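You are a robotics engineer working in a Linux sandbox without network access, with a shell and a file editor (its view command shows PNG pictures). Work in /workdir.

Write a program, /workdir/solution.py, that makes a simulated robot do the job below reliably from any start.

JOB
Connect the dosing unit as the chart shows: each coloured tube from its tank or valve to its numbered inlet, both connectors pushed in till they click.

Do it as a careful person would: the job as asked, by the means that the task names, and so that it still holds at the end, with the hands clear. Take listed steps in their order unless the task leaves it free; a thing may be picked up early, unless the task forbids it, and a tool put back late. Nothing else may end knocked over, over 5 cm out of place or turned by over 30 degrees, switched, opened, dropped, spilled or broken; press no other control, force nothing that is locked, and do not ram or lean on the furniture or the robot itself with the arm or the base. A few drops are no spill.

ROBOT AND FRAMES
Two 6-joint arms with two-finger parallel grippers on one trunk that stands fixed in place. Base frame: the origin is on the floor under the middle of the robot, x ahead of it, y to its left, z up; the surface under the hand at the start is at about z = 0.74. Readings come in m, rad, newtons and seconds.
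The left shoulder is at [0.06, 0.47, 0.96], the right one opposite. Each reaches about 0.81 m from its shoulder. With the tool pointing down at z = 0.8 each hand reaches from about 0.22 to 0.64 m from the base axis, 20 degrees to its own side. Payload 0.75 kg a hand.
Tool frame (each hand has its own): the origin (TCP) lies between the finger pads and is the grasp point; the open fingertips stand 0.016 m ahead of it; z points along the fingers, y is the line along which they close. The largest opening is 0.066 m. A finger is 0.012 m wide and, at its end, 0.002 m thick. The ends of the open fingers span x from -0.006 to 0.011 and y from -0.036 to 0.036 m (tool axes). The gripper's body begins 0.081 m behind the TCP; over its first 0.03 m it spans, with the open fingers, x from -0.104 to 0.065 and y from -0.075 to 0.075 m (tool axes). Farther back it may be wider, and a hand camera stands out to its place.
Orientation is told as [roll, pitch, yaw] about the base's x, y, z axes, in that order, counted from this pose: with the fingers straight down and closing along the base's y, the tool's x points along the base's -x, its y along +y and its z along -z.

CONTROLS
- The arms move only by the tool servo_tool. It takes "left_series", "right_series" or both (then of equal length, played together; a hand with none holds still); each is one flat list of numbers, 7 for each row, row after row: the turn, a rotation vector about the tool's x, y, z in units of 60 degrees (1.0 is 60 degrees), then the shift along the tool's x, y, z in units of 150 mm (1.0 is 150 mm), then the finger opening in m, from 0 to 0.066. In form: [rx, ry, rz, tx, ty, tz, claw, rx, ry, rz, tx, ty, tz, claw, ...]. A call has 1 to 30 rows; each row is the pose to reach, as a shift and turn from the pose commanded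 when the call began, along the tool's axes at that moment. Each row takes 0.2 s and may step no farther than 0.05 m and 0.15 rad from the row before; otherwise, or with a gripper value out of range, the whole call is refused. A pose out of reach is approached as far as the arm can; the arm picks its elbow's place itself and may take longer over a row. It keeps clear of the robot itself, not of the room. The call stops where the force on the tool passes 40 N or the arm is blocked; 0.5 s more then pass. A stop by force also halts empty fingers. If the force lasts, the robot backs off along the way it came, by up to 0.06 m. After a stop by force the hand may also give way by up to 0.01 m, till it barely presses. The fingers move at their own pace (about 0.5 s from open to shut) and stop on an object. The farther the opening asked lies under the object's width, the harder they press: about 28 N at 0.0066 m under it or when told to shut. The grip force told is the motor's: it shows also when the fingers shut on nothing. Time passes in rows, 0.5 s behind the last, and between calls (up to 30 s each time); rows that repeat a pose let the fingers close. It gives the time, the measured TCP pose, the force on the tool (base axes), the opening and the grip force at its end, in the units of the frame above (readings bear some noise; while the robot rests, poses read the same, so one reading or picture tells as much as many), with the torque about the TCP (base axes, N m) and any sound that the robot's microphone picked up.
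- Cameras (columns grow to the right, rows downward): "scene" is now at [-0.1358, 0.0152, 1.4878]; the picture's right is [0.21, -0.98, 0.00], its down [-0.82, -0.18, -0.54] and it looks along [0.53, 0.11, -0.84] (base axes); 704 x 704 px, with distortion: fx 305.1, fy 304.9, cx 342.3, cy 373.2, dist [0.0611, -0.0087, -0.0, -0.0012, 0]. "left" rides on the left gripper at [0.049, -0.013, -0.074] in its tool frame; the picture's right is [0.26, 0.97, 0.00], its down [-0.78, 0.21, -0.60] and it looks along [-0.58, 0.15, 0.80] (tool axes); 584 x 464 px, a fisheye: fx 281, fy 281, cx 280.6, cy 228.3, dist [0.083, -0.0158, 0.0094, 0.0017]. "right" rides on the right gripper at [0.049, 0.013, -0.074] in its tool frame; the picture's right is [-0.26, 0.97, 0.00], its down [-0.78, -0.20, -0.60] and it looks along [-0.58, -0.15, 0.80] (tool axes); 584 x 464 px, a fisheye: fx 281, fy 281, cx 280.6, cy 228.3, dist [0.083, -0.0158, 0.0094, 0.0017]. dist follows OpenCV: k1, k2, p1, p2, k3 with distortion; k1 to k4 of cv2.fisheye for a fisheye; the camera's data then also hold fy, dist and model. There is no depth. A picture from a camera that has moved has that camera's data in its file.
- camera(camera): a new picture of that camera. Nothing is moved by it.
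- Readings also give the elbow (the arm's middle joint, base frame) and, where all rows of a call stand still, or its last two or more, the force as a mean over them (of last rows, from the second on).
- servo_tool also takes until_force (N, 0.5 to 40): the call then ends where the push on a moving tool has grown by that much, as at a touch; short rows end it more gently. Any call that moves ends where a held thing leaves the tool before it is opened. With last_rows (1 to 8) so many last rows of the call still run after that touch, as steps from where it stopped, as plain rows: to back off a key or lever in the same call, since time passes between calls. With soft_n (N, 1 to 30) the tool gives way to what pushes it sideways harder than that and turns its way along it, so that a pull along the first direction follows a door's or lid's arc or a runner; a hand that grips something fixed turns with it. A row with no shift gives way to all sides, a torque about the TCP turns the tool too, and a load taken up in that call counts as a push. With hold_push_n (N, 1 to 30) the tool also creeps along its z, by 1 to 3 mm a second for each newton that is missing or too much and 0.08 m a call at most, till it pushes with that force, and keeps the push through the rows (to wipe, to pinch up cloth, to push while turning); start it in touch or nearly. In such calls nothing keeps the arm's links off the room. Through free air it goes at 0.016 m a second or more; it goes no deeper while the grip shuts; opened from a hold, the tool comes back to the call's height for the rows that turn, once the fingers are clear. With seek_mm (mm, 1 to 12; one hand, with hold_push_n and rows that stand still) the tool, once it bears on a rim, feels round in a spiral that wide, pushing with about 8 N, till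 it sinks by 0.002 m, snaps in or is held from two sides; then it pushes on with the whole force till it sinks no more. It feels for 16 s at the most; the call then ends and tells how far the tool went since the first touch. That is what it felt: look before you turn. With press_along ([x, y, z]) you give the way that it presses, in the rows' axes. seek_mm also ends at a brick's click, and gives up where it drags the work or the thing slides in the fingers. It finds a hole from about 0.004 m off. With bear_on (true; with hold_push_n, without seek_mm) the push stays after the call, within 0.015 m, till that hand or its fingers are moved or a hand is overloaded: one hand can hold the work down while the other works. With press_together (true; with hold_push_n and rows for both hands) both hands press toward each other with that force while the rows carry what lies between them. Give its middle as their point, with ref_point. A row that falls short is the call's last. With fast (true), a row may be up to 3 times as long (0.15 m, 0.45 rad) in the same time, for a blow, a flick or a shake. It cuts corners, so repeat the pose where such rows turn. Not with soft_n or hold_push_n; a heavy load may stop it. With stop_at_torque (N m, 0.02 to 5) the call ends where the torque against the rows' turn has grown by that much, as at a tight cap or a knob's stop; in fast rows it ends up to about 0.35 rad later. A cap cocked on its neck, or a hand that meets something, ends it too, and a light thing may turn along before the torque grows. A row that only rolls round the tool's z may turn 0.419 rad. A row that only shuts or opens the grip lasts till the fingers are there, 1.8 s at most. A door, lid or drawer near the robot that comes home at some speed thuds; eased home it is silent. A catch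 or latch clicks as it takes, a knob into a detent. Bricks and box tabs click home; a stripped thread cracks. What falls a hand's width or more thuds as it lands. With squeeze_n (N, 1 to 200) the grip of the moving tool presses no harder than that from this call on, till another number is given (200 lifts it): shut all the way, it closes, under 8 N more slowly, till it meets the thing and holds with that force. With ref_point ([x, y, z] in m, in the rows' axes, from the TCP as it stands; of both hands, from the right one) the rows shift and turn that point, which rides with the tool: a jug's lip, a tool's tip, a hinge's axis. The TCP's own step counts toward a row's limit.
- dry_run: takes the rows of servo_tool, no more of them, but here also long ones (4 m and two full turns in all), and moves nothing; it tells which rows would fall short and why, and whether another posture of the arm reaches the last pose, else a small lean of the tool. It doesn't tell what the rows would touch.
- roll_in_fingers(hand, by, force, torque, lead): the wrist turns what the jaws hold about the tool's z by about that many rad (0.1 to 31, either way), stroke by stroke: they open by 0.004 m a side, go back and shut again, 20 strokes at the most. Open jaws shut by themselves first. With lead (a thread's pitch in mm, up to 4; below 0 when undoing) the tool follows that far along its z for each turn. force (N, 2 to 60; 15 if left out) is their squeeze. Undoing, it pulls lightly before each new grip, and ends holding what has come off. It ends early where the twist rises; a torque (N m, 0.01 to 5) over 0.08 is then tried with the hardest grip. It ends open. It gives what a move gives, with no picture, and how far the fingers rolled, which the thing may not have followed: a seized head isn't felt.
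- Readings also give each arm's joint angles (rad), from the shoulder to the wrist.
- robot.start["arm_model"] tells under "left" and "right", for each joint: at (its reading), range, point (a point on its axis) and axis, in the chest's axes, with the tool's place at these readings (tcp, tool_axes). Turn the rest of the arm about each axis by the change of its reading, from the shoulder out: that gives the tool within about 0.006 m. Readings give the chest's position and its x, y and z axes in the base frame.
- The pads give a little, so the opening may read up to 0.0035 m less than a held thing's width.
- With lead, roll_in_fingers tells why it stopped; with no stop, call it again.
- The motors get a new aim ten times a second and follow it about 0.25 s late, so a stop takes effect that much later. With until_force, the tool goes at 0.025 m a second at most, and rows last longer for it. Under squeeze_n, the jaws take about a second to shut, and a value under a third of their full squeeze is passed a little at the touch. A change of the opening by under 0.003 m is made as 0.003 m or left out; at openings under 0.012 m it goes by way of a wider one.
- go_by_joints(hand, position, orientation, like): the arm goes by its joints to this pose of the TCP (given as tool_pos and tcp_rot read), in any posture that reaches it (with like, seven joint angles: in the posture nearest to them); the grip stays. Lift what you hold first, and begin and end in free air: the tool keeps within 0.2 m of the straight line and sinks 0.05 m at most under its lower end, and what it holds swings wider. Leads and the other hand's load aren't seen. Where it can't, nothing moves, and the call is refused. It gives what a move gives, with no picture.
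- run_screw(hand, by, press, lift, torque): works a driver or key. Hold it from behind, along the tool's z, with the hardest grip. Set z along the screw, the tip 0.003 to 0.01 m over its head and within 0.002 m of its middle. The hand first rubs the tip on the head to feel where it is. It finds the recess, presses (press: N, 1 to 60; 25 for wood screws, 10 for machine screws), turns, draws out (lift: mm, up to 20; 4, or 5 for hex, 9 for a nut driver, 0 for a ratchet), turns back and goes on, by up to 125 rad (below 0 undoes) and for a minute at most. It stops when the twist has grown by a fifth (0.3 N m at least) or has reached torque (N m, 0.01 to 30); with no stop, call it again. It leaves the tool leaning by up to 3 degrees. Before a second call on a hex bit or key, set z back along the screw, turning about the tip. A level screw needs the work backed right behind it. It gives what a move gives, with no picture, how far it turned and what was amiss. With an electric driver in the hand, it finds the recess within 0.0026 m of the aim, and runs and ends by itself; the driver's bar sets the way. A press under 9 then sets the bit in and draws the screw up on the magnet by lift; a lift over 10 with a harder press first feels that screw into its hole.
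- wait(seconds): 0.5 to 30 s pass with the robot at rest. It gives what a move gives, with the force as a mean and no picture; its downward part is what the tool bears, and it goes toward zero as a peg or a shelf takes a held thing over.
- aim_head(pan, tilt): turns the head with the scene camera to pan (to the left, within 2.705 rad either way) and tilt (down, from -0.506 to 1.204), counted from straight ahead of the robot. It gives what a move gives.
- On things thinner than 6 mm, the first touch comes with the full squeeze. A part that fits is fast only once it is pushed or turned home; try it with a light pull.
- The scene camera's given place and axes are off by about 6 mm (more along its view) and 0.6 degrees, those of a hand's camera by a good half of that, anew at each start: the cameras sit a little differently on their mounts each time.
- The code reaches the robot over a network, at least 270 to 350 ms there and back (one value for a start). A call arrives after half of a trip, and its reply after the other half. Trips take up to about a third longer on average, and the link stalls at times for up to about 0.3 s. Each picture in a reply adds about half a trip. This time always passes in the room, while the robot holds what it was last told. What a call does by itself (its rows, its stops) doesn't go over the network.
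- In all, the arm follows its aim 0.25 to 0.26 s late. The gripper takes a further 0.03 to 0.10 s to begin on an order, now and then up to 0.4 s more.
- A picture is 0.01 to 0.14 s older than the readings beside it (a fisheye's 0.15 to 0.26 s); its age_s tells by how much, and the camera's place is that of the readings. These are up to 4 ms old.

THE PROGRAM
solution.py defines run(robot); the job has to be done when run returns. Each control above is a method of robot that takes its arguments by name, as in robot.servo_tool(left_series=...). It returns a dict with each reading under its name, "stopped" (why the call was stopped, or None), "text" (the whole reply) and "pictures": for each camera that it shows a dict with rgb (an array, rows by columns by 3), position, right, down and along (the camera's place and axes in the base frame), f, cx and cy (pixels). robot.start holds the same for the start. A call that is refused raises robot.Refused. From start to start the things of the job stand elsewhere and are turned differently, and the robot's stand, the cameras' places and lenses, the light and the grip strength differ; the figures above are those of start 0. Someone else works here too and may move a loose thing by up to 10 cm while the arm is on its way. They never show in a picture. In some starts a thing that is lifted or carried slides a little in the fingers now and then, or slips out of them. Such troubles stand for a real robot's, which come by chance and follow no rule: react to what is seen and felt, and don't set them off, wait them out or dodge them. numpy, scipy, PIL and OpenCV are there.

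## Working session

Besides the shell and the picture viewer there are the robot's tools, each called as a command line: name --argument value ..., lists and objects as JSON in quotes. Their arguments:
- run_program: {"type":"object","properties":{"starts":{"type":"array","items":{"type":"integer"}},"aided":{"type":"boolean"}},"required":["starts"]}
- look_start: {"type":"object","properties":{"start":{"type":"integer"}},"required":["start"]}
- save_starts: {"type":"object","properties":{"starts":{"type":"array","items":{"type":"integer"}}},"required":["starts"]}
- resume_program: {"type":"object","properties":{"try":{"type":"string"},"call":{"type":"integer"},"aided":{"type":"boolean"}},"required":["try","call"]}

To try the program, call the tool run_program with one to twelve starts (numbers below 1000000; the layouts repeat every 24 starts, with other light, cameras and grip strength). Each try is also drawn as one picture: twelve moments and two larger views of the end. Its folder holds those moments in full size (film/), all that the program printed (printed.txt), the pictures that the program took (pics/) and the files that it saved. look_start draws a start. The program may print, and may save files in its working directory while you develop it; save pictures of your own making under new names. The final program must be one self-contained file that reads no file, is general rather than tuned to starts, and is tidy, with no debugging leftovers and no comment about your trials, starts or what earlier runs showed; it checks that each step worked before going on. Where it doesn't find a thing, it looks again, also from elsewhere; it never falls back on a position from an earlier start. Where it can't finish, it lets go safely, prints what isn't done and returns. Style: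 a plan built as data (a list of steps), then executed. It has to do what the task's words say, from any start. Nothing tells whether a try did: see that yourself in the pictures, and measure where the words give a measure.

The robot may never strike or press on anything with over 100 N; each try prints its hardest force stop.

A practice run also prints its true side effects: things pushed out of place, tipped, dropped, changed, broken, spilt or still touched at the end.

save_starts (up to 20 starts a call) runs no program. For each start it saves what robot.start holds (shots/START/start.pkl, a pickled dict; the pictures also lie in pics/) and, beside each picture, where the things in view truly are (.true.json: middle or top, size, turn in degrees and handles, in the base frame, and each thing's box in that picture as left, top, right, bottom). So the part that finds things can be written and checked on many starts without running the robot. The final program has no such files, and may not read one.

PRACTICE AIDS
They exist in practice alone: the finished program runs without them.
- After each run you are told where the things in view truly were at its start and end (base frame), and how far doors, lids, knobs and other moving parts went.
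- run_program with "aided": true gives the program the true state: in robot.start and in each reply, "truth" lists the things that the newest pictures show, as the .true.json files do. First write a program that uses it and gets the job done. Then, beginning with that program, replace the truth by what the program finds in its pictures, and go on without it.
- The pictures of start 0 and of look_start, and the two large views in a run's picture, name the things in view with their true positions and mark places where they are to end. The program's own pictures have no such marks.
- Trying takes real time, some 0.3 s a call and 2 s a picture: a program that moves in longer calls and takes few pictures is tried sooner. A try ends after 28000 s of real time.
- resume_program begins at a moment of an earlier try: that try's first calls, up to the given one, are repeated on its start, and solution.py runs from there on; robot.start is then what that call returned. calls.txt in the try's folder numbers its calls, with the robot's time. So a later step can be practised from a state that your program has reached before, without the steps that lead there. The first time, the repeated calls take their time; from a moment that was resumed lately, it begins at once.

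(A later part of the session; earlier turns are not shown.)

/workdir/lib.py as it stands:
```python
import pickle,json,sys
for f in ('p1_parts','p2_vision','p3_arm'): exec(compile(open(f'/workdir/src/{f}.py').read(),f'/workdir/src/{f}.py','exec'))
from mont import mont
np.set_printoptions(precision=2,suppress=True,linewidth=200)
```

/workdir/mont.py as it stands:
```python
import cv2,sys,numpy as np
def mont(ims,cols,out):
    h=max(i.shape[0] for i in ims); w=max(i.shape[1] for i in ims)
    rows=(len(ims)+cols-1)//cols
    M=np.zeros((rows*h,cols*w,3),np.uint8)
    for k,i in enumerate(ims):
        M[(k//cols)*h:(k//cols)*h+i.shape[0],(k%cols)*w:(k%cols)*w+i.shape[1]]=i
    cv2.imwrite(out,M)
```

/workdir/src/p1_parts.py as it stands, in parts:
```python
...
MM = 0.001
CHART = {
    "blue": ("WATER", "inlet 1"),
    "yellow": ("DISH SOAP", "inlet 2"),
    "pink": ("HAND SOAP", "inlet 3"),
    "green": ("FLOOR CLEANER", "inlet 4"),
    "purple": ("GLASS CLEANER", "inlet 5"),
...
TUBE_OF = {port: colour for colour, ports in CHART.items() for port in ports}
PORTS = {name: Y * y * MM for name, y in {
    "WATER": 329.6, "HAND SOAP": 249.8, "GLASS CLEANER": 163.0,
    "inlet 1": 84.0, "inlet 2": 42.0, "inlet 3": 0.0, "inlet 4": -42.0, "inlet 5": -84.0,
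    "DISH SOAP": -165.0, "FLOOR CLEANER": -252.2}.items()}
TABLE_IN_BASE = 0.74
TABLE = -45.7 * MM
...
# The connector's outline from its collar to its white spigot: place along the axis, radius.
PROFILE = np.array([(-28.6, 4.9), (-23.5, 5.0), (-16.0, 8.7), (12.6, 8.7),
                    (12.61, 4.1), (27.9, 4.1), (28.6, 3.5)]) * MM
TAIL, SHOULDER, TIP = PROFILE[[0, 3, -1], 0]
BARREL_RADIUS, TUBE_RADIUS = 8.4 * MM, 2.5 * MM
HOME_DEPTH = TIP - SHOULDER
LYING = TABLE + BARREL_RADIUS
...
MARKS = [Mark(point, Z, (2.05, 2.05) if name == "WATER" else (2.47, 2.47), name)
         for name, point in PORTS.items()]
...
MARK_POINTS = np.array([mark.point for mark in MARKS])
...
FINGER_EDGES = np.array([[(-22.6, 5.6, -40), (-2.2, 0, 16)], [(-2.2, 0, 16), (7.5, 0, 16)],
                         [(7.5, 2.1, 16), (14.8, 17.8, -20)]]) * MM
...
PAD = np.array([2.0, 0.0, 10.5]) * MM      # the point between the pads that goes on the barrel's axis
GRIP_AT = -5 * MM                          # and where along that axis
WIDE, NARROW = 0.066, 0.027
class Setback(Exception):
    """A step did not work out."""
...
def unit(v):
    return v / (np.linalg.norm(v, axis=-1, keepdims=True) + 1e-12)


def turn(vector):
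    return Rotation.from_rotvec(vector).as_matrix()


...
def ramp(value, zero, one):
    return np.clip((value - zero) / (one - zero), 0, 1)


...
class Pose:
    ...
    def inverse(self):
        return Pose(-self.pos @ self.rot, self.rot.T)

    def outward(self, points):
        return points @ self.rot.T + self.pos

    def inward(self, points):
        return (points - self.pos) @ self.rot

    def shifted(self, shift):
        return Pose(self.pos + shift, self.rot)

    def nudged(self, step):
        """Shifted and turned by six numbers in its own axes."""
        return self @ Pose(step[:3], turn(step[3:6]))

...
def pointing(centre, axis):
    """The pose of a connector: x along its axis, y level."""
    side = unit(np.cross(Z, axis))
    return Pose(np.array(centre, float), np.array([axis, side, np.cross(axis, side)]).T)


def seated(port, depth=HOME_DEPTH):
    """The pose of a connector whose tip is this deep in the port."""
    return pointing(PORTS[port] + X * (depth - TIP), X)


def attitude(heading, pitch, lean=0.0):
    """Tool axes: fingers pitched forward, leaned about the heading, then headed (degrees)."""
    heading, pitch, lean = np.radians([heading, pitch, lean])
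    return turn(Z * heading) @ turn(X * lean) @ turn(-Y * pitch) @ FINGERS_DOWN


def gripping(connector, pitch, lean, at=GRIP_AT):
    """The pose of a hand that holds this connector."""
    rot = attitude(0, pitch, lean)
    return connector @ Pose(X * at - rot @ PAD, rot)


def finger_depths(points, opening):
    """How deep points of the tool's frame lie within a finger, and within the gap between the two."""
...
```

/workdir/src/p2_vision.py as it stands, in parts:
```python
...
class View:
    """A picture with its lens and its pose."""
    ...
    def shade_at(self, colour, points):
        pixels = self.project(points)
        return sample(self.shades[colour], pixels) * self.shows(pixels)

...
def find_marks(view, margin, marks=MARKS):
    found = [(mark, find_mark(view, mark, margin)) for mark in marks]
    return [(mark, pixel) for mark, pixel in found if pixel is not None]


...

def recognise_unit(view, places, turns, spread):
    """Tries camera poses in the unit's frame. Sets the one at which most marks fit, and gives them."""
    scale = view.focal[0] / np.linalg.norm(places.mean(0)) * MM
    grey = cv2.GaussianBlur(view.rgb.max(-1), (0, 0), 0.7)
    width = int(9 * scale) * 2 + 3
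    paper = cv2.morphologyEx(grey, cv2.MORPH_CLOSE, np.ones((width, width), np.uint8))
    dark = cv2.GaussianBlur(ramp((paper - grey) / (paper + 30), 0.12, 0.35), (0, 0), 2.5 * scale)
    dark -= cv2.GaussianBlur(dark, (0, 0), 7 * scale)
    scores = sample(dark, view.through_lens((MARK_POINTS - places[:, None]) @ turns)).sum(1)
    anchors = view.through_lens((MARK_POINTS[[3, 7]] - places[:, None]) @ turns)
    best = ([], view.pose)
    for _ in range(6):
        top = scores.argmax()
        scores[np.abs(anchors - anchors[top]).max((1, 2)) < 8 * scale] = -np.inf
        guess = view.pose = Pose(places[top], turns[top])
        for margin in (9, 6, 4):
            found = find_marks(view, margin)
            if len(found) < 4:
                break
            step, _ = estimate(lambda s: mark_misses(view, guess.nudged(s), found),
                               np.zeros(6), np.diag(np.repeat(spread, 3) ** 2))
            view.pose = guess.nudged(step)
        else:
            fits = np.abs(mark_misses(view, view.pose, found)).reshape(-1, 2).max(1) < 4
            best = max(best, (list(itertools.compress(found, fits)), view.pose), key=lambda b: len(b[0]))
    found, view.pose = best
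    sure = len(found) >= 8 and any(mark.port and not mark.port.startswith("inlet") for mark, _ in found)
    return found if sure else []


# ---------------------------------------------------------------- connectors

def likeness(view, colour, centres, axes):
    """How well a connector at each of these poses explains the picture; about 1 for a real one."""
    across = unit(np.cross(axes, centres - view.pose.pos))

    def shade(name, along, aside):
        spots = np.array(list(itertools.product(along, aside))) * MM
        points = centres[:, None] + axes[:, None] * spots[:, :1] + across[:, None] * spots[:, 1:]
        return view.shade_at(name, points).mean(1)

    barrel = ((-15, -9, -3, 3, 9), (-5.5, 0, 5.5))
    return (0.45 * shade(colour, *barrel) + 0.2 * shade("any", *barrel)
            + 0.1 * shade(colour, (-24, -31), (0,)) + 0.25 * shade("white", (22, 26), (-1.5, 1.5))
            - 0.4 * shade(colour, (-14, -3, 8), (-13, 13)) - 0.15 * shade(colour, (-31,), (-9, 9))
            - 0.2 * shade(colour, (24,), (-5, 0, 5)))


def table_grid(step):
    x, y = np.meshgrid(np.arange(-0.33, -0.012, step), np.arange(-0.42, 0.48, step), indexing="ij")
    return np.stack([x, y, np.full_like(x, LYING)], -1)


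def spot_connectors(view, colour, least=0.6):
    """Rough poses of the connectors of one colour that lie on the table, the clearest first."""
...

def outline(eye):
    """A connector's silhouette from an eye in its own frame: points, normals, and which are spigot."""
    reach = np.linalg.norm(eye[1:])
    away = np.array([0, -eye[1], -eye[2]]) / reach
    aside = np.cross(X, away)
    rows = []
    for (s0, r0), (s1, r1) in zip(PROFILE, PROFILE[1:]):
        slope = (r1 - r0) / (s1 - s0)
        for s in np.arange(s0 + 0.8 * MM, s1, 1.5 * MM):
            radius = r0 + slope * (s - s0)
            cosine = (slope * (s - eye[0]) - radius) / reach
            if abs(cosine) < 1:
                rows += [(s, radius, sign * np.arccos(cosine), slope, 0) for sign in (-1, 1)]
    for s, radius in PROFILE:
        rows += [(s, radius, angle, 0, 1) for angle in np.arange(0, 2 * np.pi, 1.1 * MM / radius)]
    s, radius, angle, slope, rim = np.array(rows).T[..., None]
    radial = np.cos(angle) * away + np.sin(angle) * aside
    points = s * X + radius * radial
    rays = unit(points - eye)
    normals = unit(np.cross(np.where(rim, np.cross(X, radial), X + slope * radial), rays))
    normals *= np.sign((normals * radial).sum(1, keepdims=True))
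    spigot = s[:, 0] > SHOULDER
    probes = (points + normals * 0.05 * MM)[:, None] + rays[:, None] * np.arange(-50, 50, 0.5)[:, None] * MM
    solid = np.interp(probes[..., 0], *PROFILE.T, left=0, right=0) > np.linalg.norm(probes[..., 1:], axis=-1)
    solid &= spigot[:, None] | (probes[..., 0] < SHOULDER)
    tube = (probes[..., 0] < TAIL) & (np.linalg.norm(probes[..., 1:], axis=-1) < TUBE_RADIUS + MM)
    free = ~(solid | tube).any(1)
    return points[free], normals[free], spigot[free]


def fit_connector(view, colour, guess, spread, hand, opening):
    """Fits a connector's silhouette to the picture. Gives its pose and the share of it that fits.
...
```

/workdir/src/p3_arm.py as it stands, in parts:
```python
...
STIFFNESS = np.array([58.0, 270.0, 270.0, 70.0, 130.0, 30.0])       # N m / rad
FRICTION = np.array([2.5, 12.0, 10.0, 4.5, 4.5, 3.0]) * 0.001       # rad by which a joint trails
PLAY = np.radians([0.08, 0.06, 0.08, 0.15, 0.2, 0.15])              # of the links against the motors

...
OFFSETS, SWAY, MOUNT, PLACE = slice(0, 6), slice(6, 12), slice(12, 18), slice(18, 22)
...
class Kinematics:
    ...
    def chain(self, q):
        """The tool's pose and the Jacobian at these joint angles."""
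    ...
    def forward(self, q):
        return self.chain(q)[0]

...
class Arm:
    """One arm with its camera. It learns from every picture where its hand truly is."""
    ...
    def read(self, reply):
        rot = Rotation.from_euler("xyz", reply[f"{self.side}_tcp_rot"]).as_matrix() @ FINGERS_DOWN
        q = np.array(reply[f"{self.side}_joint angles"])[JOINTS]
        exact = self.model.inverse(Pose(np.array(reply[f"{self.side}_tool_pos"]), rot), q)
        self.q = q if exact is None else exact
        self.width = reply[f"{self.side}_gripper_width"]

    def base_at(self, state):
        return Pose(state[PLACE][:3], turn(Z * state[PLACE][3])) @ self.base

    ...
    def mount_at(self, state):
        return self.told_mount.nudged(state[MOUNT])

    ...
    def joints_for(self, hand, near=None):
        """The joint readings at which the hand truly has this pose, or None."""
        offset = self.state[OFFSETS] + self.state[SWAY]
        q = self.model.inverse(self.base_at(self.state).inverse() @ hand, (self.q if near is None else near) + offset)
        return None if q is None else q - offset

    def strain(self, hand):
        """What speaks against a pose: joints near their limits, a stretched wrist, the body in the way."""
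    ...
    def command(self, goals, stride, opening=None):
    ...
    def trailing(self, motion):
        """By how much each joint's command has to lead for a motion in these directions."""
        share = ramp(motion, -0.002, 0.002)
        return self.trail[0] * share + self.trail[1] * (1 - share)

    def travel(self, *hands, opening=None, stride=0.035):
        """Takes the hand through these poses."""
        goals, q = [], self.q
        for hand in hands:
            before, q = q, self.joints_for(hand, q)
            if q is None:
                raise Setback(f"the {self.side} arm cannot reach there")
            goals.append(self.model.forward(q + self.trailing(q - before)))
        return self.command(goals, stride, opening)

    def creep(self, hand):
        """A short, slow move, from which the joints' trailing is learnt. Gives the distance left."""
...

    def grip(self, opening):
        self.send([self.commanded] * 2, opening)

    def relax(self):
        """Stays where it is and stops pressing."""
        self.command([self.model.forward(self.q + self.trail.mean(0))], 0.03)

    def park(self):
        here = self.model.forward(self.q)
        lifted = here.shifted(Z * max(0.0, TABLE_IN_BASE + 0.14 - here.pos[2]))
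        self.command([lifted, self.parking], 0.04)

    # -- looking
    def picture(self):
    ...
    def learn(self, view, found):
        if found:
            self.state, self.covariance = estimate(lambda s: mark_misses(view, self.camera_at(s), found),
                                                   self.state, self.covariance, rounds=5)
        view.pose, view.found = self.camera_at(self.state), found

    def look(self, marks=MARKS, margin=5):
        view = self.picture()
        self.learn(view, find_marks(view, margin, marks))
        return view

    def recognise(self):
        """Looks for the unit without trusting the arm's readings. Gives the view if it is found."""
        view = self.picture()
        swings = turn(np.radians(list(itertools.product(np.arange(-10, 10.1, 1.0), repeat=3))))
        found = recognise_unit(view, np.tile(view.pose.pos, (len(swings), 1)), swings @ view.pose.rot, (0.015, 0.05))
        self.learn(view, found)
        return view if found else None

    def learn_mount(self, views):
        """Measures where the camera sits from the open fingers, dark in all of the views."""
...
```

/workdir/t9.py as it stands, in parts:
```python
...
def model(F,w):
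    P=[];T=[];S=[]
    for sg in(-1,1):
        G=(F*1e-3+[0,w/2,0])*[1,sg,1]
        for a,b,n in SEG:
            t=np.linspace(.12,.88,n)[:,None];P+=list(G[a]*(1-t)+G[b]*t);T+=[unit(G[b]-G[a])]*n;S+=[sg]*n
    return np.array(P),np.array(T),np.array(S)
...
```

View /workdir/v/a.png

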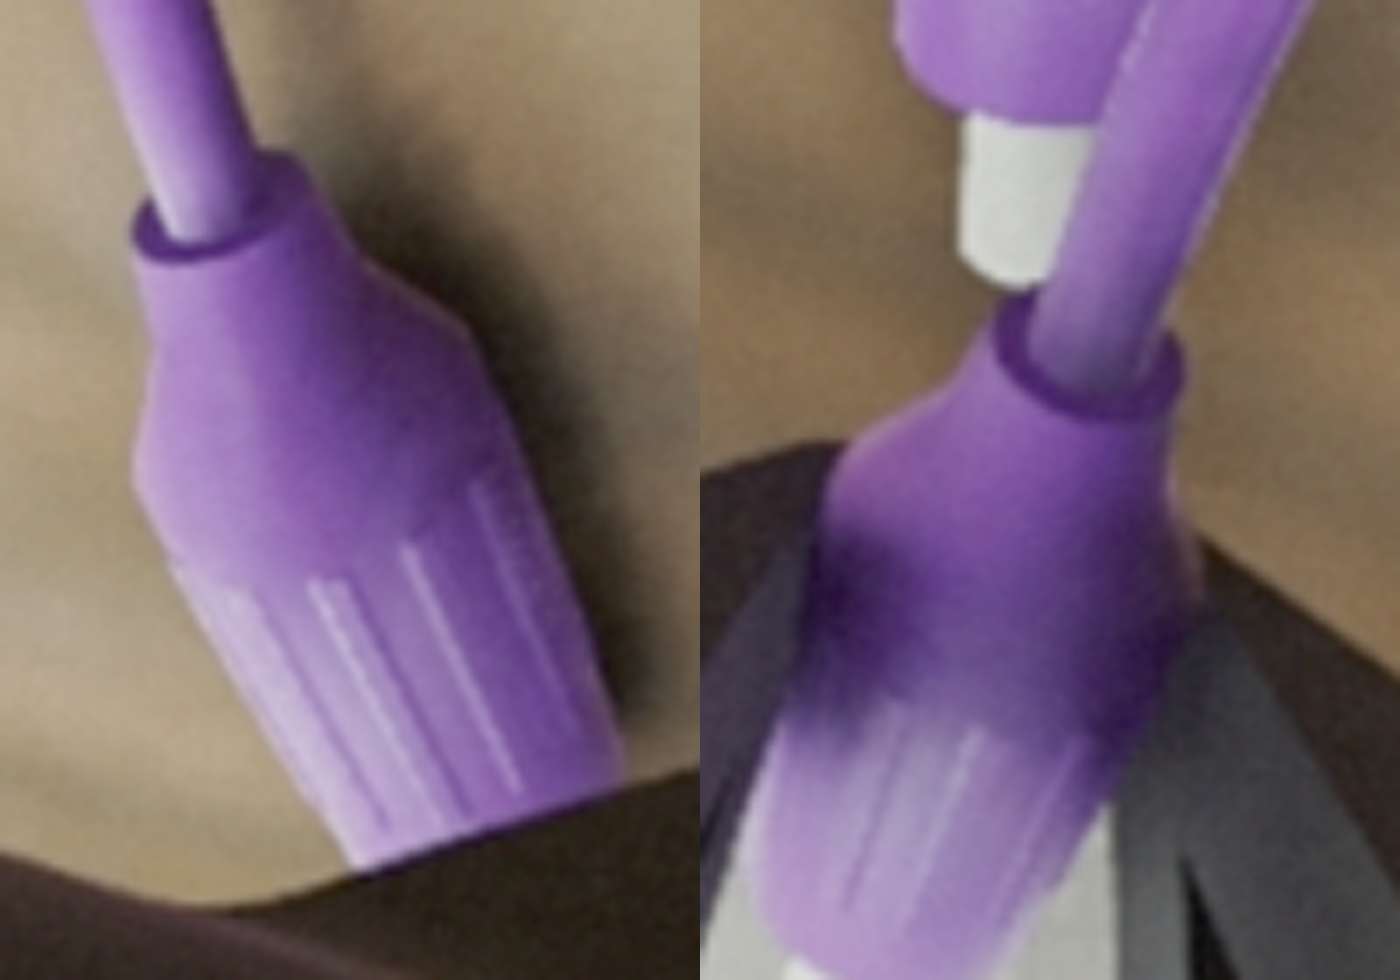

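```bash
cd /workdir && python - <<'E'
import re
p='src/p1_parts.py';s=open(p).read()
s=s.replace("[(-28.6, 4.9), (-23.5, 5.0), (-16.0, 8.7), (12.6, 8.7),","[(-28.6, 3.9), (-22.7, 5.1), (-16.0, 8.7), (12.6, 8.7),")
s=s.replace('''def gripping(connector, pitch, lean, at=GRIP_AT):
    """The pose of a hand that holds this connector."""
    rot = attitude(0, pitch, lean)
    return connector @ Pose(X * at - rot @ PAD, rot)
''','''def gripping(connector, pitch, lean):
    """The pose of a hand that takes this connector with its fingertips just clear of the table."""
    rot = attitude(0, pitch, lean)
    hand = connector @ Pose(X * GRIP_AT - rot @ PAD, rot)
    tips = (FINGER_EDGES[1] + Y * NARROW / 2) * np.array([[(1, 1, 1)], [(1, -1, 1)]])
    return withdrawn(hand, max(0.0, TABLE + 0.5 * MM - hand.outward(tips)[..., 2].min()))


def withdrawn(hand, distance):
    return hand.shifted(-distance * hand.rot[:, 2])


def leaned(pose, lean):
    return pose @ Pose(np.zeros(3), turn(X * np.radians(lean)))


def in_fingers(centre, axis):
    """The pose, in the tool's frame, of a connector that the pads have centred between them."""
    axis = unit(axis * (1, 0, 1))
    return Pose(centre * (1, 0, 1), np.array([axis, Y, np.cross(axis, Y)]).T)
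''')
open(p,'w').write(s)

p='src/p2_vision.py';s=open(p).read()
s=s.replace('''    barrel = ((-15, -9, -3, 3, 9), (-5.5, 0, 5.5))
''','''    barrel = ((-15, -9, -3, 3, 9), (-5.5, 0, 5.5))
    stripe = np.minimum(shade(colour, (-42, -52), (-5.5,)), shade(colour, (-42, -52), (5.5,)))
''').replace('''            - 0.2 * shade(colour, (24,), (-5, 0, 5)))''','''            - 0.2 * shade(colour, (24,), (-5, 0, 5)) - 0.4 * stripe)''')
s=s.replace('''def recognise_unit(''','''def marks_beside(eye, connector):
    """The marks that this connector leaves in full view."""
    along = np.linspace(TAIL, TIP, 20)
    spine = connector.outward(X * along[:, None]) - eye
    clearance = np.linalg.norm(np.cross(unit(MARK_POINTS - eye)[:, None], spine), axis=-1) - np.interp(along, *PROFILE.T)
    return [mark for mark, gap in zip(MARKS, clearance.min(1)) if gap > 1.8 * max(mark.spread) * MM]


def recognise_unit(''')
s=s.replace('''    sure = len(found) >= 8 and''','''    sure = len(found) >= 7 and''')
s=s.replace('''# ---------------------------------------------------------------- connectors
''','''def locate_unit(view):
    """Searches the table for the unit. Gives the base's pose in the unit's frame, or None."""
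    x, y, yaw = np.meshgrid(np.arange(0.42, 0.62, 0.004), np.arange(-0.22, 0.22, 0.004), np.radians(np.arange(-9, 9.1, 1.5)))
    origins = np.stack([x.ravel(), y.ravel(), np.full(x.size, TABLE_IN_BASE - TABLE)], 1)
    back = turn(-Z * yaw.reshape(-1, 1))
    places = np.einsum("nij,nj->ni", back, view.told.pos - origins)
    return view.pose @ view.told.inverse() if recognise_unit(view, places, back @ view.told.rot, (0.008, 0.012)) else None


# ---------------------------------------------------------------- connectors and tubes
''')
s=s.replace('''def outline(eye):''','''def tube_height(distance):
    """The height of a tube this far from the port that holds it."""
    share = ramp(distance, 0.19, 0.05)
    return (TABLE + TUBE_RADIUS) * (1 - share ** 2 * (3 - 2 * share))


def trace_tube(view, colour, plugged):
    """Points of a tube that is plugged into these ports."""
    grid = table_grid(2.5 * MM)
    distance = np.min([np.linalg.norm((grid - PORTS[port])[..., :2], axis=-1) for port in plugged]
                      + [np.ones(grid.shape[:2])], axis=0)
    grid[..., 2] = tube_height(distance)
    return grid[view.shade_at(colour, grid) > 0.6]


def outline(eye):''')
open(p,'w').write(s)

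p='src/p3_arm.py';s=open(p).read()
s=s.replace('''        self.width = reply[f"{self.side}_gripper_width"]
''','''        self.width = reply[f"{self.side}_gripper_width"]
        self.heard = str(reply.get("heard", ""))
''')
s=s.replace('''        return self.command(goals, stride, opening)

    def creep''','''        return self.command(goals + goals[-1:], stride, opening)

    def creep''')
s=s.replace('''    def grip(self, opening):''','''    def lead_for(self, hand, point, force):
        """The joint angles for this pose, and the lead beyond them that presses at a point with a force."""
        q, ahead = self.joints_for(hand), self.joints_for(hand.shifted(X * 0.02))
        if q is None or ahead is None:
            raise Setback(f"the {self.side} arm cannot reach there")
        jacobian = self.model.chain(q + self.state[OFFSETS])[1]
        to_base = self.base_at(self.state).rot.T
        wrench = np.r_[to_base @ force, to_base @ np.cross(point - hand.pos, force)]
        return q, jacobian.T @ wrench / STIFFNESS + self.trailing(ahead - q)

    def grip(self, opening):''')
s=s.replace('''        self.command([lifted, self.parking], 0.04)
''','''        if here.apart(self.parking)[0] > 0.04:
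            self.command([lifted, self.parking], 0.04)
''')
open(p,'w').write(s)
E
cat > src/p4_job.py <<'E'


# ---------------------------------------------------------------- choosing

PITCHES = (12, 18, 24, 30)
GRASP_LEANS = (0, -10, 10, -20, 20)
PLUG_LEANS = (0, 10, 20, 30)
HOVER = 60 * MM            # how far above a connector the fingers wait
LANE = 34 * MM             # how far before a port a connector's tip comes down
CRUISE = 40 * MM           # the height at which connectors are carried
LAY_DOWN = [pointing((x, y, LYING), X) for x in (-0.08, -0.12, -0.17) for y in np.arange(-0.3, 0.34, 0.021)]


@dataclass
class Move:
    """One carry of a connector: into its port, or to a better place on the table."""
    cost: float
    arm: Arm
    colour: str
    connector: Pose
    pitch: float
    grasp_lean: float
    port: str
    lean: float
    lay_down: Pose = None
    held: Pose = None          # the connector in the tool's frame
    clicked: bool = False

    def hand_for(self, connector):
        return leaned(connector, self.lean) @ self.held.inverse()

    @property
    def tip(self):
        """The held connector's tip, from the mouth of its port."""
        return (self.arm.hand @ self.held).outward(X * TIP) - PORTS[self.port]


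def clutter(hand, points):
    """What it costs that the fingers close round these points, land on them or press them aside."""
    if not len(points):
        return 0.0
    points = hand.inward(points)
    caught = finger_depths(points, NARROW + 4 * MM)[1].max()
    pressed = finger_depths(points, NARROW)[0].max()
    return 3 * ramp(caught, -4 * MM, 1 * MM) + 0.8 * ramp(pressed, -4 * MM, 4 * MM)


def leg_of(port):
    """Where the tube will hang once this port is plugged."""
    behind = np.arange(0.0, 0.14, 0.003)
    return PORTS[port] + np.stack([-behind, 0 * behind, tube_height(behind)], 1)


class Table:
    """What lies where, and what is best done next."""

    def __init__(self, arms, view, plugged, setbacks):
        self.arms, self.plugged, self.setbacks = arms, plugged, setbacks
        self.open = {colour: [port for port in ports if port not in plugged] for colour, ports in CHART.items()}
        self.tubes = {colour: trace_tube(view, colour, [port for port in ports if port in plugged])
                      for colour, ports in CHART.items()}
        self.loose = {colour: [] for colour in CHART}
        self.add(view)

    def add(self, view, least=0.6):
        for colour, known in self.loose.items():
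            if len(known) < len(self.open[colour]):
                spotted = [(score - 0.2 * self.tries_at(pose), pose) for score, pose in spot_connectors(view, colour, least)
                           if all(pose.apart(other)[0] > 0.035 for other in known)]
                spotted.sort(key=lambda item: -item[0])
                known += [pose for score, pose in spotted if score > least - 0.25][:len(self.open[colour]) - len(known)]

    def tries_at(self, connector):
        return sum(move.held is None and move.connector.apart(connector)[0] < 15 * MM for move in self.setbacks)

    def obstacles(self, colour, connector):
        """All tubes but this connector and the tube right behind it."""
        own = connector.inward(self.tubes[colour])
        apart = (np.abs(own[:, 1]) > 15 * MM) | (np.abs(own[:, 0]) > 70 * MM) | (self.tubes[colour][:, 2] > LYING + 12 * MM)
        return np.vstack([self.tubes[colour][apart]] + [points for name, points in self.tubes.items() if name != colour])

    def urgency(self, colour, connector, port):
        """Low for a connector that lies free and whose tube will not hang over others."""
        others = [pose for poses in self.loose.values() for pose in poses if pose is not connector]
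        cost = (0.5 * clutter(gripping(connector, 22, 0), self.obstacles(colour, connector))
                + sum(clutter(gripping(pose, 22, 0), leg_of(port)) for pose in others)
                + sum(move.port == port for move in self.setbacks) + self.tries_at(connector))
        for mate, other in itertools.product(self.loose[colour], self.open[colour]):
            if mate is not connector and other != port:
                crossed = (connector.pos - mate.pos)[1] * (PORTS[port] - PORTS[other])[1] < 0
                cost += 4 * crossed + 4 * abs(connector.pos[1] - PORTS[port][1])
        return cost

    def grasp(self, arm, connector, pitch, obstacles):
        """The cost and the lean of the best way to take a connector with this arm and pitch."""
        best = (np.inf, 0)
        for lean in GRASP_LEANS:
            hand = gripping(connector, pitch, lean)
            cost = (lean / 18) ** 2 + clutter(hand, obstacles)
            if cost < best[0]:
                best = min(best, (cost + max(arm.strain(hand), arm.strain(withdrawn(hand, HOVER))), lean))
        return best

    def plug(self, arm, port, pitch):
        """The cost and the lean of the best way to push a connector home with this arm and pitch."""
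        lever = abs(arm.base.outward(arm.model.points[0])[1] - PORTS[port][1])
        best = (np.inf, 0)
        for lean in PLUG_LEANS:
            cost = (lean / 25) ** 2 + 3 * ramp(lever, 0.42, 0.58) + 0.3 * abs(pitch - 22) / 10
            if cost < best[0]:
                hands = [gripping(seated(port, depth), pitch, -arm.sign * lean) for depth in (HOME_DEPTH, -LANE)]
                best = min(best, (cost + max(map(arm.strain, hands)), -arm.sign * lean))
        return best

    def best_move(self, colour, connector, port):
        obstacles = self.obstacles(colour, connector)
        ways = list(itertools.product(self.arms, PITCHES))

        def tried(arm, pitch):
            return sum(0.4 + 0.6 * (move.pitch == pitch) for move in self.setbacks if (move.port, move.arm) == (port, arm))

        grasps = {way: self.grasp(way[0], connector, way[1], obstacles) for way in ways}
        plugs = {way: self.plug(way[0], port, way[1]) for way in ways}
        best = min((Move(grasps[arm, pitch][0] + plugs[arm, pitch][0] + tried(arm, pitch), arm, colour, connector,
                         pitch, grasps[arm, pitch][1], port, plugs[arm, pitch][1]) for arm, pitch in ways),
                   key=lambda move: move.cost)
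        least = min(cost for cost, _ in grasps.values()) + min(cost for cost, _ in plugs.values())
        detours = [(1.5 + 4 * spot.apart(connector)[0] + clutter(gripping(spot, 22, 0), obstacles), spot) for spot in LAY_DOWN]
        for detour, spot in sorted(detours, key=lambda item: item[0]):
            if detour + least >= best.cost:
                break
            onward = {way: self.grasp(way[0], spot, way[1], obstacles) for way in ways}
            rest = min(onward[way][0] + plugs[way][0] + tried(*way) for way in ways)
            for way in ways:
                cost = detour + grasps[way][0] + 0.5 * onward[way][0] + rest
                if cost < best.cost:
                    best = Move(cost, way[0], colour, connector, way[1], grasps[way][1], port, onward[way][1], spot)
        return best

    def next_move(self):
        tasks = [(colour, connector, port) for colour in CHART for connector in self.loose[colour] for port in self.open[colour]
                 if sum(move.port == port for move in self.setbacks) < 8]
        moves = (self.best_move(*task) for task in sorted(tasks, key=lambda task: self.urgency(*task)))
        return next((move for move in moves if move.cost < np.inf), None)


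# ---------------------------------------------------------------- steps with one connector

def sight(move, view):
    """Measures the connector that is about to be taken."""
    arm = move.arm
    spread = (4 * MM, 4 * MM, 2 * MM, 0.08, 0.12)
    pose, quality = fit_connector(view, move.colour, move.connector, spread, arm.hand, arm.width)
    dbg("sight", move, pose, quality, view)  #DBG
    if quality < 0.5:
        raise Setback(f"the {move.colour} connector is not where it was seen")
    move.connector = pointing(pose.pos, pose.rot[:, 0])
    return gripping(move.connector, move.pitch, move.grasp_lean)


def approach(move):
    arm = move.arm
    hand = gripping(move.connector, move.pitch, move.grasp_lean)
    arm.travel(withdrawn(hand, HOVER + 0.04), withdrawn(hand, HOVER), opening=NARROW)
    view = arm.look()
    near = [pose for _, pose in spot_connectors(view, move.colour, 0.45)
            if pose.apart(move.connector)[0] < 0.025 and pose.apart(move.connector)[1] < 0.7]
    move.connector = near[0] if near else move.connector
    hand = sight(move, view)
    for height in (40 * MM, 15 * MM):
        arm.creep(withdrawn(hand, height))
        hand = sight(move, arm.look())


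def grasp(move):
    arm = move.arm
    hand = gripping(move.connector, move.pitch, move.grasp_lean)
    for _ in range(3):
        arm.creep(hand)
        hand = sight(move, arm.look())
        miss = arm.hand.inward(hand.outward(PAD)) - PAD
        dbg_print("   grasp miss", miss * 1e3)  #DBG
        if (np.abs(miss) < np.array([3, 2.5, 1.8]) * MM).all():
            break
    lying = arm.hand.inverse() @ move.connector
    arm.grip(0.0)
    move.held = in_fingers(lying.pos, lying.rot[:, 0])
    check_grip(move)


def check_grip(move):
    if not 13 * MM < move.arm.width < 18.5 * MM:
        raise Setback(f"the fingers do not hold the {move.colour} barrel")


def watch_held(move):
    """Measures how the connector sits in the fingers, and where the hand is."""
    arm = move.arm
    check_grip(move)
    view = arm.picture()
    spread = (1.5 * MM, 0.7 * MM, 1.2 * MM, 0.04, 0.025)
    fits = []
    for slide, tilt in itertools.product((0, -6, 6, -12, 12), (0, -0.2, 0.2)):
        guess = arm.hand @ move.held.nudged(np.array([slide * MM, 0, 0, 0, tilt, 0]))
        fits.append(fit_connector(view, move.colour, guess, spread, arm.hand, arm.width))
        if fits[0][1] > 0.5:
            break
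    pose, quality = max(fits, key=lambda fit: fit[1])
    if quality < 0.35:
        raise Setback(f"the {move.colour} connector does not show in the fingers")
    move.held = arm.hand.inverse() @ pose
    arm.learn(view, find_marks(view, 4, marks_beside(view.pose.pos, pose)))
    dbg("held", move, arm.hand @ move.held, quality, view)  #DBG


def carry(move):
    arm = move.arm
    lifted = withdrawn(arm.hand, HOVER)
    goal = move.hand_for(move.lay_down or seated(move.port, -LANE))
    above = withdrawn(goal, (CRUISE - goal.outward(PAD)[2]) / -goal.rot[2, 2])
    arm.travel(lifted, lifted.shifted(Z * max(0.0, CRUISE - lifted.outward(PAD)[2])), above, stride=0.025)
    check_grip(move)


def align(move):
    arm = move.arm
    for gap in (LANE, 25 * MM, 17 * MM, 9 * MM):
        arm.creep(move.hand_for(seated(move.port, -gap)))
        watch_held(move)
        dbg_print("   tip", move.tip * 1e3)  #DBG
    for gap in (4, 1, 1, 7, 3, 1, 1):
        arm.creep(move.hand_for(seated(move.port, -gap * MM)))
        dbg_print("   tip", move.tip * 1e3)  #DBG
        if gap == 1 and np.linalg.norm(move.tip[1:]) < 0.8 * MM:
            break
    dbg_look(move)  #DBG


def push(move):
    """Pushes ever harder along the port's axis, with the side forces that keep the spigot on it."""
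    arm, force = move.arm, np.array([2.0, 0.0, 0.0])
    for step in range(30):
        tip = move.tip
        goal = seated(move.port, tip[0] + MM)
        force[1:] = np.clip(force[1:] - np.clip(1.2 * tip[1:] / MM, -2, 2), -6, 6)
        q, lead = arm.lead_for(move.hand_for(goal), goal.outward(X * SHOULDER), force)
        lead[0] = np.clip(lead[0], -WAIST_LEAD, WAIST_LEAD)
        arm.command([arm.model.forward(q + lead)], 0.03)
        dbg_print("   push", force, "tip", move.tip * 1e3, "lead", (q + lead - arm.q) * 1e3, arm.heard, arm.width)  #DBG
        move.clicked = "snap" in arm.heard or "click" in arm.heard
        if move.clicked or force[0] > 25 or (force[0] > 9 and move.tip[0] < 3 * MM):
            break
        if np.linalg.norm(move.tip[1:]) < 1.2 * MM or step % 2:
            force[0] += 1.5
    arm.relax()


def insert(move):
    for _ in range(3):
        push(move)
        if move.clicked:
            return
        dbg_look(move)  #DBG
        move.arm.travel(move.hand_for(seated(move.port, -LANE - 8 * MM)), stride=8 * MM)
        align(move)
    raise Setback(f"the {move.colour} connector does not click into {move.port}")


def lay_down(move):
    move.arm.travel(withdrawn(move.hand_for(move.lay_down), 15 * MM), stride=0.02)
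    move.arm.creep(move.hand_for(move.lay_down.shifted(Z * 1.5 * MM)))


def let_go(move):
    move.arm.grip(NARROW)
    move.arm.travel(withdrawn(move.arm.hand, 45 * MM), stride=0.015)


def depth_in(port, view, arm):
    """How deep a connector is seen to be in this port, or None."""
    spread = (4 * MM, 0.4 * MM, 0.4 * MM, 0.015, 0.015)
    pose, quality = fit_connector(view, TUBE_OF[port], seated(port), spread, arm.hand, arm.width)
    dbg("seat", Move(0, arm, TUBE_OF[port], pose, 0, 0, port, 0), pose, quality, view)  #DBG
    return pose.outward(X * TIP)[0] if quality > 0.4 else None


def confirm(move):
    depth = depth_in(move.port, move.arm.look(), move.arm)
    if depth is not None and depth < HOME_DEPTH - 4 * MM:
        raise Setback(f"the {move.colour} connector did not stay in {move.port}")


PLUG_IN = [approach, grasp, carry, align, insert, let_go, confirm]
HAND_OVER = [approach, grasp, carry, lay_down, let_go]


# ---------------------------------------------------------------- the whole job

HEAD_AIMS = [(0.0, 0.85), (0.0, 0.7), (0.2, 1.0), (-0.2, 1.0)]
# From where a left hand learns its errors: place in the base frame, then heading, pitch and lean.
LOOKOUTS = [((0.42, 0.10, 0.89), (0, 35, 0)), ((0.42, 0.10, 0.88), (30, 35, 0)), ((0.43, 0.06, 0.86), (0, 35, -20)),
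            ((0.44, 0.20, 0.87), (0, 25, 0)), ((0.39, 0.18, 0.92), (-15, 25, 0))]


class Job:
    def __init__(self, robot):
        self.robot = robot
        self.arms = [Arm(robot, side) for side in ("left", "right")]
        self.base = None
        self.plugged = set()
        self.setbacks = []

    def scene(self):
        for arm in self.arms:
            arm.park()
        view = View(self.robot.camera(camera="scene")["pictures"]["scene"])
        view.pose = view.told if self.base is None else self.base @ view.told
        return view

    def find_unit(self):
        for pan, tilt in HEAD_AIMS:
            self.robot.aim_head(pan=pan, tilt=tilt)
            self.base = locate_unit(self.scene())
            if self.base is not None:
                break
        else:
            raise Setback("the dosing unit is not to be seen")
        level = pointing(np.zeros(3), unit(self.base.rot[:, 0] * (1, 1, 0)))
        origin = self.base.inverse().pos * (1, 1, 0) + Z * (TABLE_IN_BASE - TABLE)
        for arm in self.arms:
            arm.base = level.shifted(-level.rot @ origin)

    def calibrate(self, arm):
        views = []
        for place, (heading, pitch, lean) in LOOKOUTS:
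            pose = Pose(np.array(place) * (1, arm.sign, 1), attitude(heading * arm.sign, pitch, lean * arm.sign))
            arm.command([pose] * 2, 0.04, WIDE)
            view = arm.look(margin=7) if views else arm.recognise()
            views += [view] if view else []
            dbg_print(arm.side, view and len(view.found))  #DBG
        if not views:
            raise Setback(f"the {arm.side} camera does not find the dosing unit")
        arm.learn_mount(views)
        dbg_print(arm.side, "mount", (arm.mount_at(arm.state).pos - arm.told_mount.pos) * 1e3, np.degrees(arm.state[OFFSETS]))  #DBG
        arm.park()

    def recover(self, move):
        """Lets go of whatever is held just above the table, and draws the hand back."""
        arm = move.arm
        arm.relax()
        if move.held is not None and arm.opening == 0 and arm.width > 4 * MM:
            connector = arm.hand @ move.held
            if connector.pos[2] > LYING + 8 * MM:
                back = arm.hand.shifted(X * min(0.0, -0.08 - connector.pos[0]))
                arm.travel(back, back.shifted(Z * (LYING + 4 * MM - connector.pos[2])), stride=0.012)
        let_go(move)

    def connect_all(self):
        for _ in range(50):
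            if len(self.plugged) == len(PORTS):
                return
            table = Table(self.arms, self.scene(), self.plugged, self.setbacks)
            move = table.next_move()
            dbg_table(table, move)  #DBG
            if move is None:
                return
            try:
                for step in HAND_OVER if move.lay_down else PLUG_IN:
                    step(move)
                if not move.lay_down:
                    self.plugged.add(move.port)
            except Setback as setback:
                print(f"{setback}; trying again")
                self.setbacks.append(move)
                self.recover(move)


def run(robot):
    job = Job(robot)
    dbg_job(job)  #DBG
    plan = [(job.find_unit,), *[(job.calibrate, arm) for arm in job.arms], (job.connect_all,), (job.scene,)]
    try:
        for action, *arguments in plan:
            action(*arguments)
    except Setback as setback:
        print(f"Stopped: {setback}.")
    for port in PORTS:
        if port not in job.plugged:
            print(f"Not done: the {TUBE_OF[port]} tube is not plugged into {port}.")
E
cat > src/dev.py <<'E'


# ---- development only
import pickle, time, traceback
np.set_printoptions(precision=1, suppress=True, linewidth=200)
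D = dict(n=0, truth=None, log=[], fits=[], job=None, t=0, pic=0)
class Spy:
    def __init__(s, r): s.r = r; s.start = r.start; s.Refused = r.Refused
    def __getattr__(s, name):
        def call(**kw):
            o = getattr(s.r, name)(**kw); D['n'] += 1; D['t'] = o.get('t', D['t'])
            if name == 'camera': D['truth'] = o.get('truth'); D['pic'] = D['n']
            e = {k: v for k, v in o.items() if k not in ('pictures', 'text')}
            e['pictures'] = {c: {k: v for k, v in p.items() if k != 'rgb'} for c, p in o.get('pictures', {}).items()}
            D['log'].append((name, kw, e))
            if o.get('stopped'): print('  !! stopped', D['n'], o['stopped'])
            if o.get('heard'): print('  !! heard', D['n'], o['heard'])
            for k in o:
                if 'reach' in k or 'short' in k: print('  !!', k, o[k])
            return o
        return call
def origin():
    y = D['job'].arms[0].base.inverse().pos[1]
    return np.array([.5259, min((.005, .055, -.095), key=lambda v: abs(v - y)), .7856])
def truth_of(colour, pose):
    T = [x for x in D['truth'] or [] if x['name'] == colour + ' connector']
    return min(T, key=lambda x: np.linalg.norm(x['centre'] - origin() - pose.pos)) if T else None
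def dbg(tag, move, pose, quality, view):
    t = truth_of(move.colour, pose); arm = move.arm; h = arm.hand.inverse() @ pose
    s = '' if t is None else ' ERR %s yaw %.1f tilt %s' % ((pose.pos + origin() - t['centre']) * 1e3, (np.degrees(np.arctan2(pose.rot[1, 0], pose.rot[0, 0])) - t['yaw']) % 180 - 90, t['tilt'] - 90)
    print('  #%d %s q%.2f m%d%s at %s ax %s hand %s %.1f%s' % (D['pic'], tag, quality, len(view.found), '*' * any(m.port == move.port for m, _ in view.found), pose.pos * 1e3, np.degrees(pose.rot[1:, 0]), h.pos * 1e3, np.degrees(np.arcsin(h.rot[2, 0])), s))
    D['fits'].append(dict(tag=tag, n=D['pic'], side=arm.side, colour=move.colour, port=move.port, pose=(pose.pos, pose.rot), cam=(view.pose.pos, view.pose.rot), hand=(arm.hand.pos, arm.hand.rot), width=arm.width, white=view.white, truth=t, origin=origin(), q=quality, state=arm.state, cov=arm.covariance, joints=arm.q))
def dbg_print(*a): print(*a)
def dbg_look(move):
    if not LOOKS: return
    arm = move.arm; keep = arm.state, arm.covariance
    v = arm.picture(); v.found = []; arm.state, arm.covariance = keep; dbg('last', move, arm.hand @ move.held, 0, v)
def dbg_job(job): D['job'] = job
def dbg_table(table, move):
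    print('== call %d t %.0f loose' % (D['n'], D['t']), ' '.join('%s(%d,%d,%d)' % (c[:2], p.pos[0] * 1e3, p.pos[1] * 1e3, np.degrees(np.arctan2(p.rot[1, 0], p.rot[0, 0]))) for c, ps in table.loose.items() for p in ps))
    if move: print('== MOVE', move.colour, move.connector.pos[:2] * 1e3, move.port, move.arm.side, 'P', move.pitch, 'leans', move.grasp_lean, move.lean, 'cost %.2f' % move.cost, 'clutter %.1f' % clutter(gripping(move.connector, move.pitch, move.grasp_lean), table.obstacles(move.colour, move.connector)), 'LAY DOWN %s' % (move.lay_down.pos * 1e3) if move.lay_down else '')
LOOKS = True
_run = run
def run(robot):
    try: _run(Spy(robot))
    except Exception: traceback.print_exc(file=__import__('sys').stdout)
    print('END calls', D['n'], 't', D['t'], 'cpu', time.process_time())
    pickle.dump(dict(log=D['log'], fits=D['fits'], start={k: v for k, v in robot.start.items()}), open('log.pkl', 'wb'))
E
cat > build.py <<'E'
import sys
mode=sys.argv[1]
s=''.join(open(f'/workdir/src/{f}.py').read() for f in('p1_parts','p2_vision','p3_arm','p4_job'))
if mode=='final': s=''.join(l for l in s.splitlines(True) if not l.rstrip().endswith('#DBG'))
else: s+=open('/workdir/src/dev.py').read()
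open('/workdir/solution.py','w').write(s);compile(s,'solution.py','exec');print(len(s.splitlines()),'lines')
E
sed -i 's|^PLAY = np.radians|WAIST_LEAD = 0.122                                                  # beyond this the arm counts as blocked\nPLAY = np.radians|' src/p3_arm.py
sed -i "s/('p1_parts','p2_vision','p3_arm')/('p1_parts','p2_vision','p3_arm','p4_job')/" lib.py
python build.py dev && cat > t18.py <<'E'
from lib import *
import time
for st in (0,4,6,8,15,23):
    L=pickle.load(open(f'runs/012_start{st}/log.pkl','rb'))
    v=View([o['pictures']['scene'] for o in L[1:] if 'scene' in o.get('pictures',{})][0]);base=locate_unit(v)
    class R: start=L[0]
    arms=[Arm(R,s) for s in('left','right')]
    level = pointing(np.zeros(3), unit(base.rot[:, 0] * (1, 1, 0)))
    origin = base.inverse().pos * (1, 1, 0) + Z * (TABLE_IN_BASE - TABLE)
    for a in arms: a.base=level.shifted(-level.rot@origin)
    t=time.time();T=Table(arms,v,set(),[]);print(st,origin,time.time()-t,' '.join('%s(%d,%d,%d)' % (c[:2], p.pos[0] * 1e3, p.pos[1] * 1e3, np.degrees(np.arctan2(p.rot[1, 0], p.rot[0, 0]))) for c, ps in T.loose.items() for p in ps))
    while 1:
        t=time.time();m=T.next_move()
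        if m is None: break
        print('   ',m.colour,m.connector.pos[:2]*1e3,m.port,m.arm.side,m.pitch,m.grasp_lean,m.lean,'%.2f'%m.cost,m.lay_down and m.lay_down.pos*1e3,'%.1fs'%(time.time()-t))
        T.loose[m.colour]=[p for p in T.loose[m.colour] if p is not m.connector];T.open[m.colour].remove(m.port)
        own=m.connector.inward(T.tubes[m.colour]);T.tubes[m.colour]=np.vstack([T.tubes[m.colour][np.abs(own[:,1])>.03],leg_of(m.port)])
E
python t18.py
```

```text
1213 lines
0 [0.53 0.01 0.79] 0.8412399291992188 bl(-71,340,-14) bl(-90,271,-12) ye(-57,-101,0) ye(-57,-173,-4) pi(-57,186,-3) pi(-65,115,-3) gr(-93,-293,-5) gr(-87,-222,-5) pu(-73,-9,0) pu(-74,61,0)
    yellow [ -57.22 -173.89] DISH SOAP right 24 0 0 0.06 None 0.3s
    blue [-71.05 340.45] WATER left 12 0 0 0.50 None 0.4s
    green [ -93.38 -293.22] FLOOR CLEANER right 12 0 0 0.30 None 0.3s
    green [ -87.36 -222.29] inlet 4 right 30 0 0 0.68 None 0.3s
    yellow [ -57.77 -101.7 ] inlet 2 right 30 0 0 2.26 [-120.    15.   -37.3] 2.1s
    pink [-57.75 186.95] HAND SOAP left 18 0 0 0.12 None 0.3s
    blue [-90.18 271.43] inlet 1 left 12 0 0 1.10 None 0.3s
    purple [-73.87 -10.  ] inlet 5 right 24 0 0 3.65 None 0.2s
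    pink [-65.24 115.09] inlet 3 left 30 0 -10 1.67 None 0.2s
    purple [-74.92  61.43] GLASS CLEANER left 12 0 0 3.66 None 0.3s
4 [ 0.53 -0.1   0.79] 0.6885063648223877 bl(-80,354,-12) bl(-94,284,-12) ye(-104,-137,-23) ye(-77,-71,-24) pi(-101,105,-12) pi(-85,176,-12) gr(-72,-258,33) gr(-112,-198,33) pu(-69,-19,0) pu(-74,50,0)
    yellow [-104.74 -137.5 ] DISH SOAP right 18 0 0 0.12 None 0.4s
    pink [-86.   176.03] HAND SOAP left 24 0 0 0.06 None 0.3s
    pink [-101.49  105.07] inlet 3 right 24 10 0 0.37 None 0.2s
    blue [-80.26 354.9 ] WATER left 12 -10 0 2.57 None 0.4s
    blue [-94.75 284.36] inlet 1 left 12 -10 0 4.46 [-170.   120.   -37.3] 2.5s
    green [ -73.   -258.76] FLOOR CLEANER right 12 10 0 3.14 None 0.3s
    purple [-74.97  50.  ] GLASS CLEANER right 12 0 0 4.74 [-170.    99.   -37.3] 0.6s
    yellow [-77.38 -71.19] inlet 2 right 24 0 0 0.06 None 0.3s
    purple [-69.99 -20.  ] inlet 5 right 12 0 0 3.65 None 0.3s
    green [-112.48 -198.31] inlet 4 right 12 10 0 3.12 None 0.3s
6 [0.53 0.01 0.79] 0.6058633327484131 bl(-100,332,-36) bl(-144,275,-36) ye(-87,-161,0) ye(-82,-89,0) pi(-98,132,-24) pi(-66,196,-24) gr(-119,-268,0) gr(-125,-197,1) pu(-71,80,-12) pu(-84,9,-12)
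    yellow [ -87.58 -161.42] DISH SOAP right 24 0 0 0.06 None 0.3s
    yellow [-82.91 -89.69] inlet 2 right 12 0 0 2.09 [-170.   -27.   -37.3] 1.8s
    green [-119.49 -268.77] FLOOR CLEANER right 12 0 0 2.90 None 0.4s
    green [-125.35 -197.06] inlet 4 right 30 -10 0 1.24 None 0.3s
    pink [-66.56 196.64] HAND SOAP left 18 10 0 0.58 None 0.4s
    blue [-100.54  332.24] WATER left 12 -10 0 3.20 None 0.4s
    purple [-84.27   9.03] inlet 5 right 24 10 0 3.90 None 0.2s
    pink [-98.63 132.21] inlet 3 left 30 10 -10 1.64 None 0.3s
    purple [-71.63  80.  ] GLASS CLEANER left 18 -20 0 1.75 None 0.3s
    blue [-144.83  275.75] inlet 1 left 12 20 0 1.53 None 0.3s
8 [0.53 0.06 0.79] 0.661510705947876 bl(-95,360,11) bl(-86,289,10) ye(-69,-49,0) ye(-72,22,0) pi(-71,94,0) pi(-76,166,0) gr(-101,-185,0) gr(-106,-256,0) pu(-83,-12,0) pu(-87,59,0)
    green [-106.3  -256.74] FLOOR CLEANER right 18 0 0 0.12 None 0.3s
    blue [-95.48 360.53] WATER left 12 10 0 0.61 None 0.4s
    pink [-76.01 166.93] HAND SOAP left 18 0 0 0.12 None 0.3s
    yellow [-69.62 -49.52] DISH SOAP right 24 10 0 0.37 None 0.2s
    green [-101.96 -185.04] inlet 4 right 24 0 20 2.93 None 0.2s
    purple [-83.53 -12.5 ] inlet 5 right 30 10 10 3.84 None 0.2s
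    pink [-71.05  94.08] inlet 3 left 24 0 0 0.06 None 0.3s
    blue [-86.72 289.1 ] inlet 1 left 12 0 0 0.36 None 0.3s
    purple [-87.12  59.37] GLASS CLEANER left 18 -10 0 2.26 None 0.3s
    yellow [-72.49  22.5 ] inlet 2 left 24 0 0 0.86 None 0.3s
15 [ 0.53 -0.1   0.79] 0.5504536628723145 bl(-91,238,24) bl(-106,309,26) ye(-79,-58,-23) ye(-117,-121,-23) pi(-66,117,11) pi(-76,169,12) gr(-72,-222,0) pu(-109,70,12) pu(-72,12,18)
    yellow [-117.48 -121.38] DISH SOAP right 18 0 0 0.12 None 0.4s
    yellow [-79.27 -58.54] inlet 2 right 24 0 0 0.06 None 0.3s
    green [ -72.3 -222.5] FLOOR CLEANER right 12 10 0 2.47 None 0.4s
    blue [-106.61  309.47] WATER left 24 20 0 1.29 None 0.4s
    purple [-72.32  12.61] inlet 5 right 18 0 0 3.43 None 0.3s
    pink [-66.01 117.5 ] inlet 3 right 24 10 0 0.37 None 0.2s
    pink [-76.46 169.1 ] HAND SOAP left 24 0 0 0.06 None 0.2s
    purple [-109.57   70.25] GLASS CLEANER left 24 -10 0 3.20 None 0.1s
    blue [-91.02 238.45] inlet 1 left 30 0 -20 5.79 None 0.2s
23 [0.52 0.01 0.79] 0.6320505142211914 bl(-57,258,35) bl(-100,316,36) ye(-80,-127,12) ye(-102,-58,12) pi(-104,121,24) pi(-134,187,23) gr(-61,-297,20) gr(-87,-230,23) pu(-158,-25,-24) pu(-86,57,-12)
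    blue [-100.37  316.43] WATER left 12 0 0 0.30 None 0.4s
    yellow [ -80.24 -127.5 ] DISH SOAP right 24 0 0 0.06 None 0.3s
    pink [-104.52  121.36] inlet 3 left 24 0 -10 1.00 None 0.2s
    blue [-57.33 258.78] inlet 1 left 24 0 0 0.06 None 0.3s
    pink [-134.1  187.5] HAND SOAP left 18 20 0 1.35 None 0.4s
    purple [-86.89  57.52] GLASS CLEANER left 24 0 0 3.66 None 0.3s
    yellow [-102.14  -58.5 ] inlet 2 left 24 -20 0 1.29 None 0.2s
    purple [-158.7  -25.5] inlet 5 right 18 0 0 3.33 None 0.1s
    green [ -87.91 -230.77] inlet 4 right 12 10 10 2.74 None 0.3s
    green [ -61.68 -297.23] FLOOR CLEANER right 12 10 0 1.84 None 0.3s
```

```bash
cd /workdir && cat > t19.py <<'E'
from lib import *
from PIL import Image
ims=[]
RGB=dict(blue=(0,0,255),pink=(255,100,180),purple=(150,0,220),yellow=(255,255,0),green=(0,200,0))
for st in (0,4,6,8,15,23):
    L=pickle.load(open(f'runs/012_start{st}/log.pkl','rb'))
    v=View([o['pictures']['scene'] for o in L[1:] if 'scene' in o.get('pictures',{})][0]);base=locate_unit(v)
    im=np.zeros((300,760,3),np.uint8)
    for c in RGB:
        for p in trace_tube(v,c,[]): cv2.circle(im,(int((.48-p[1])/.0012),int((0.01-p[0])/.0012)),1,RGB[c],-1)
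    ims.append(im)
Image.fromarray(np.vstack([np.hstack(ims[i:i+2]) for i in (0,2,4)])).save('v/top.png')
E
python t19.py
```

```text
(no output)
```

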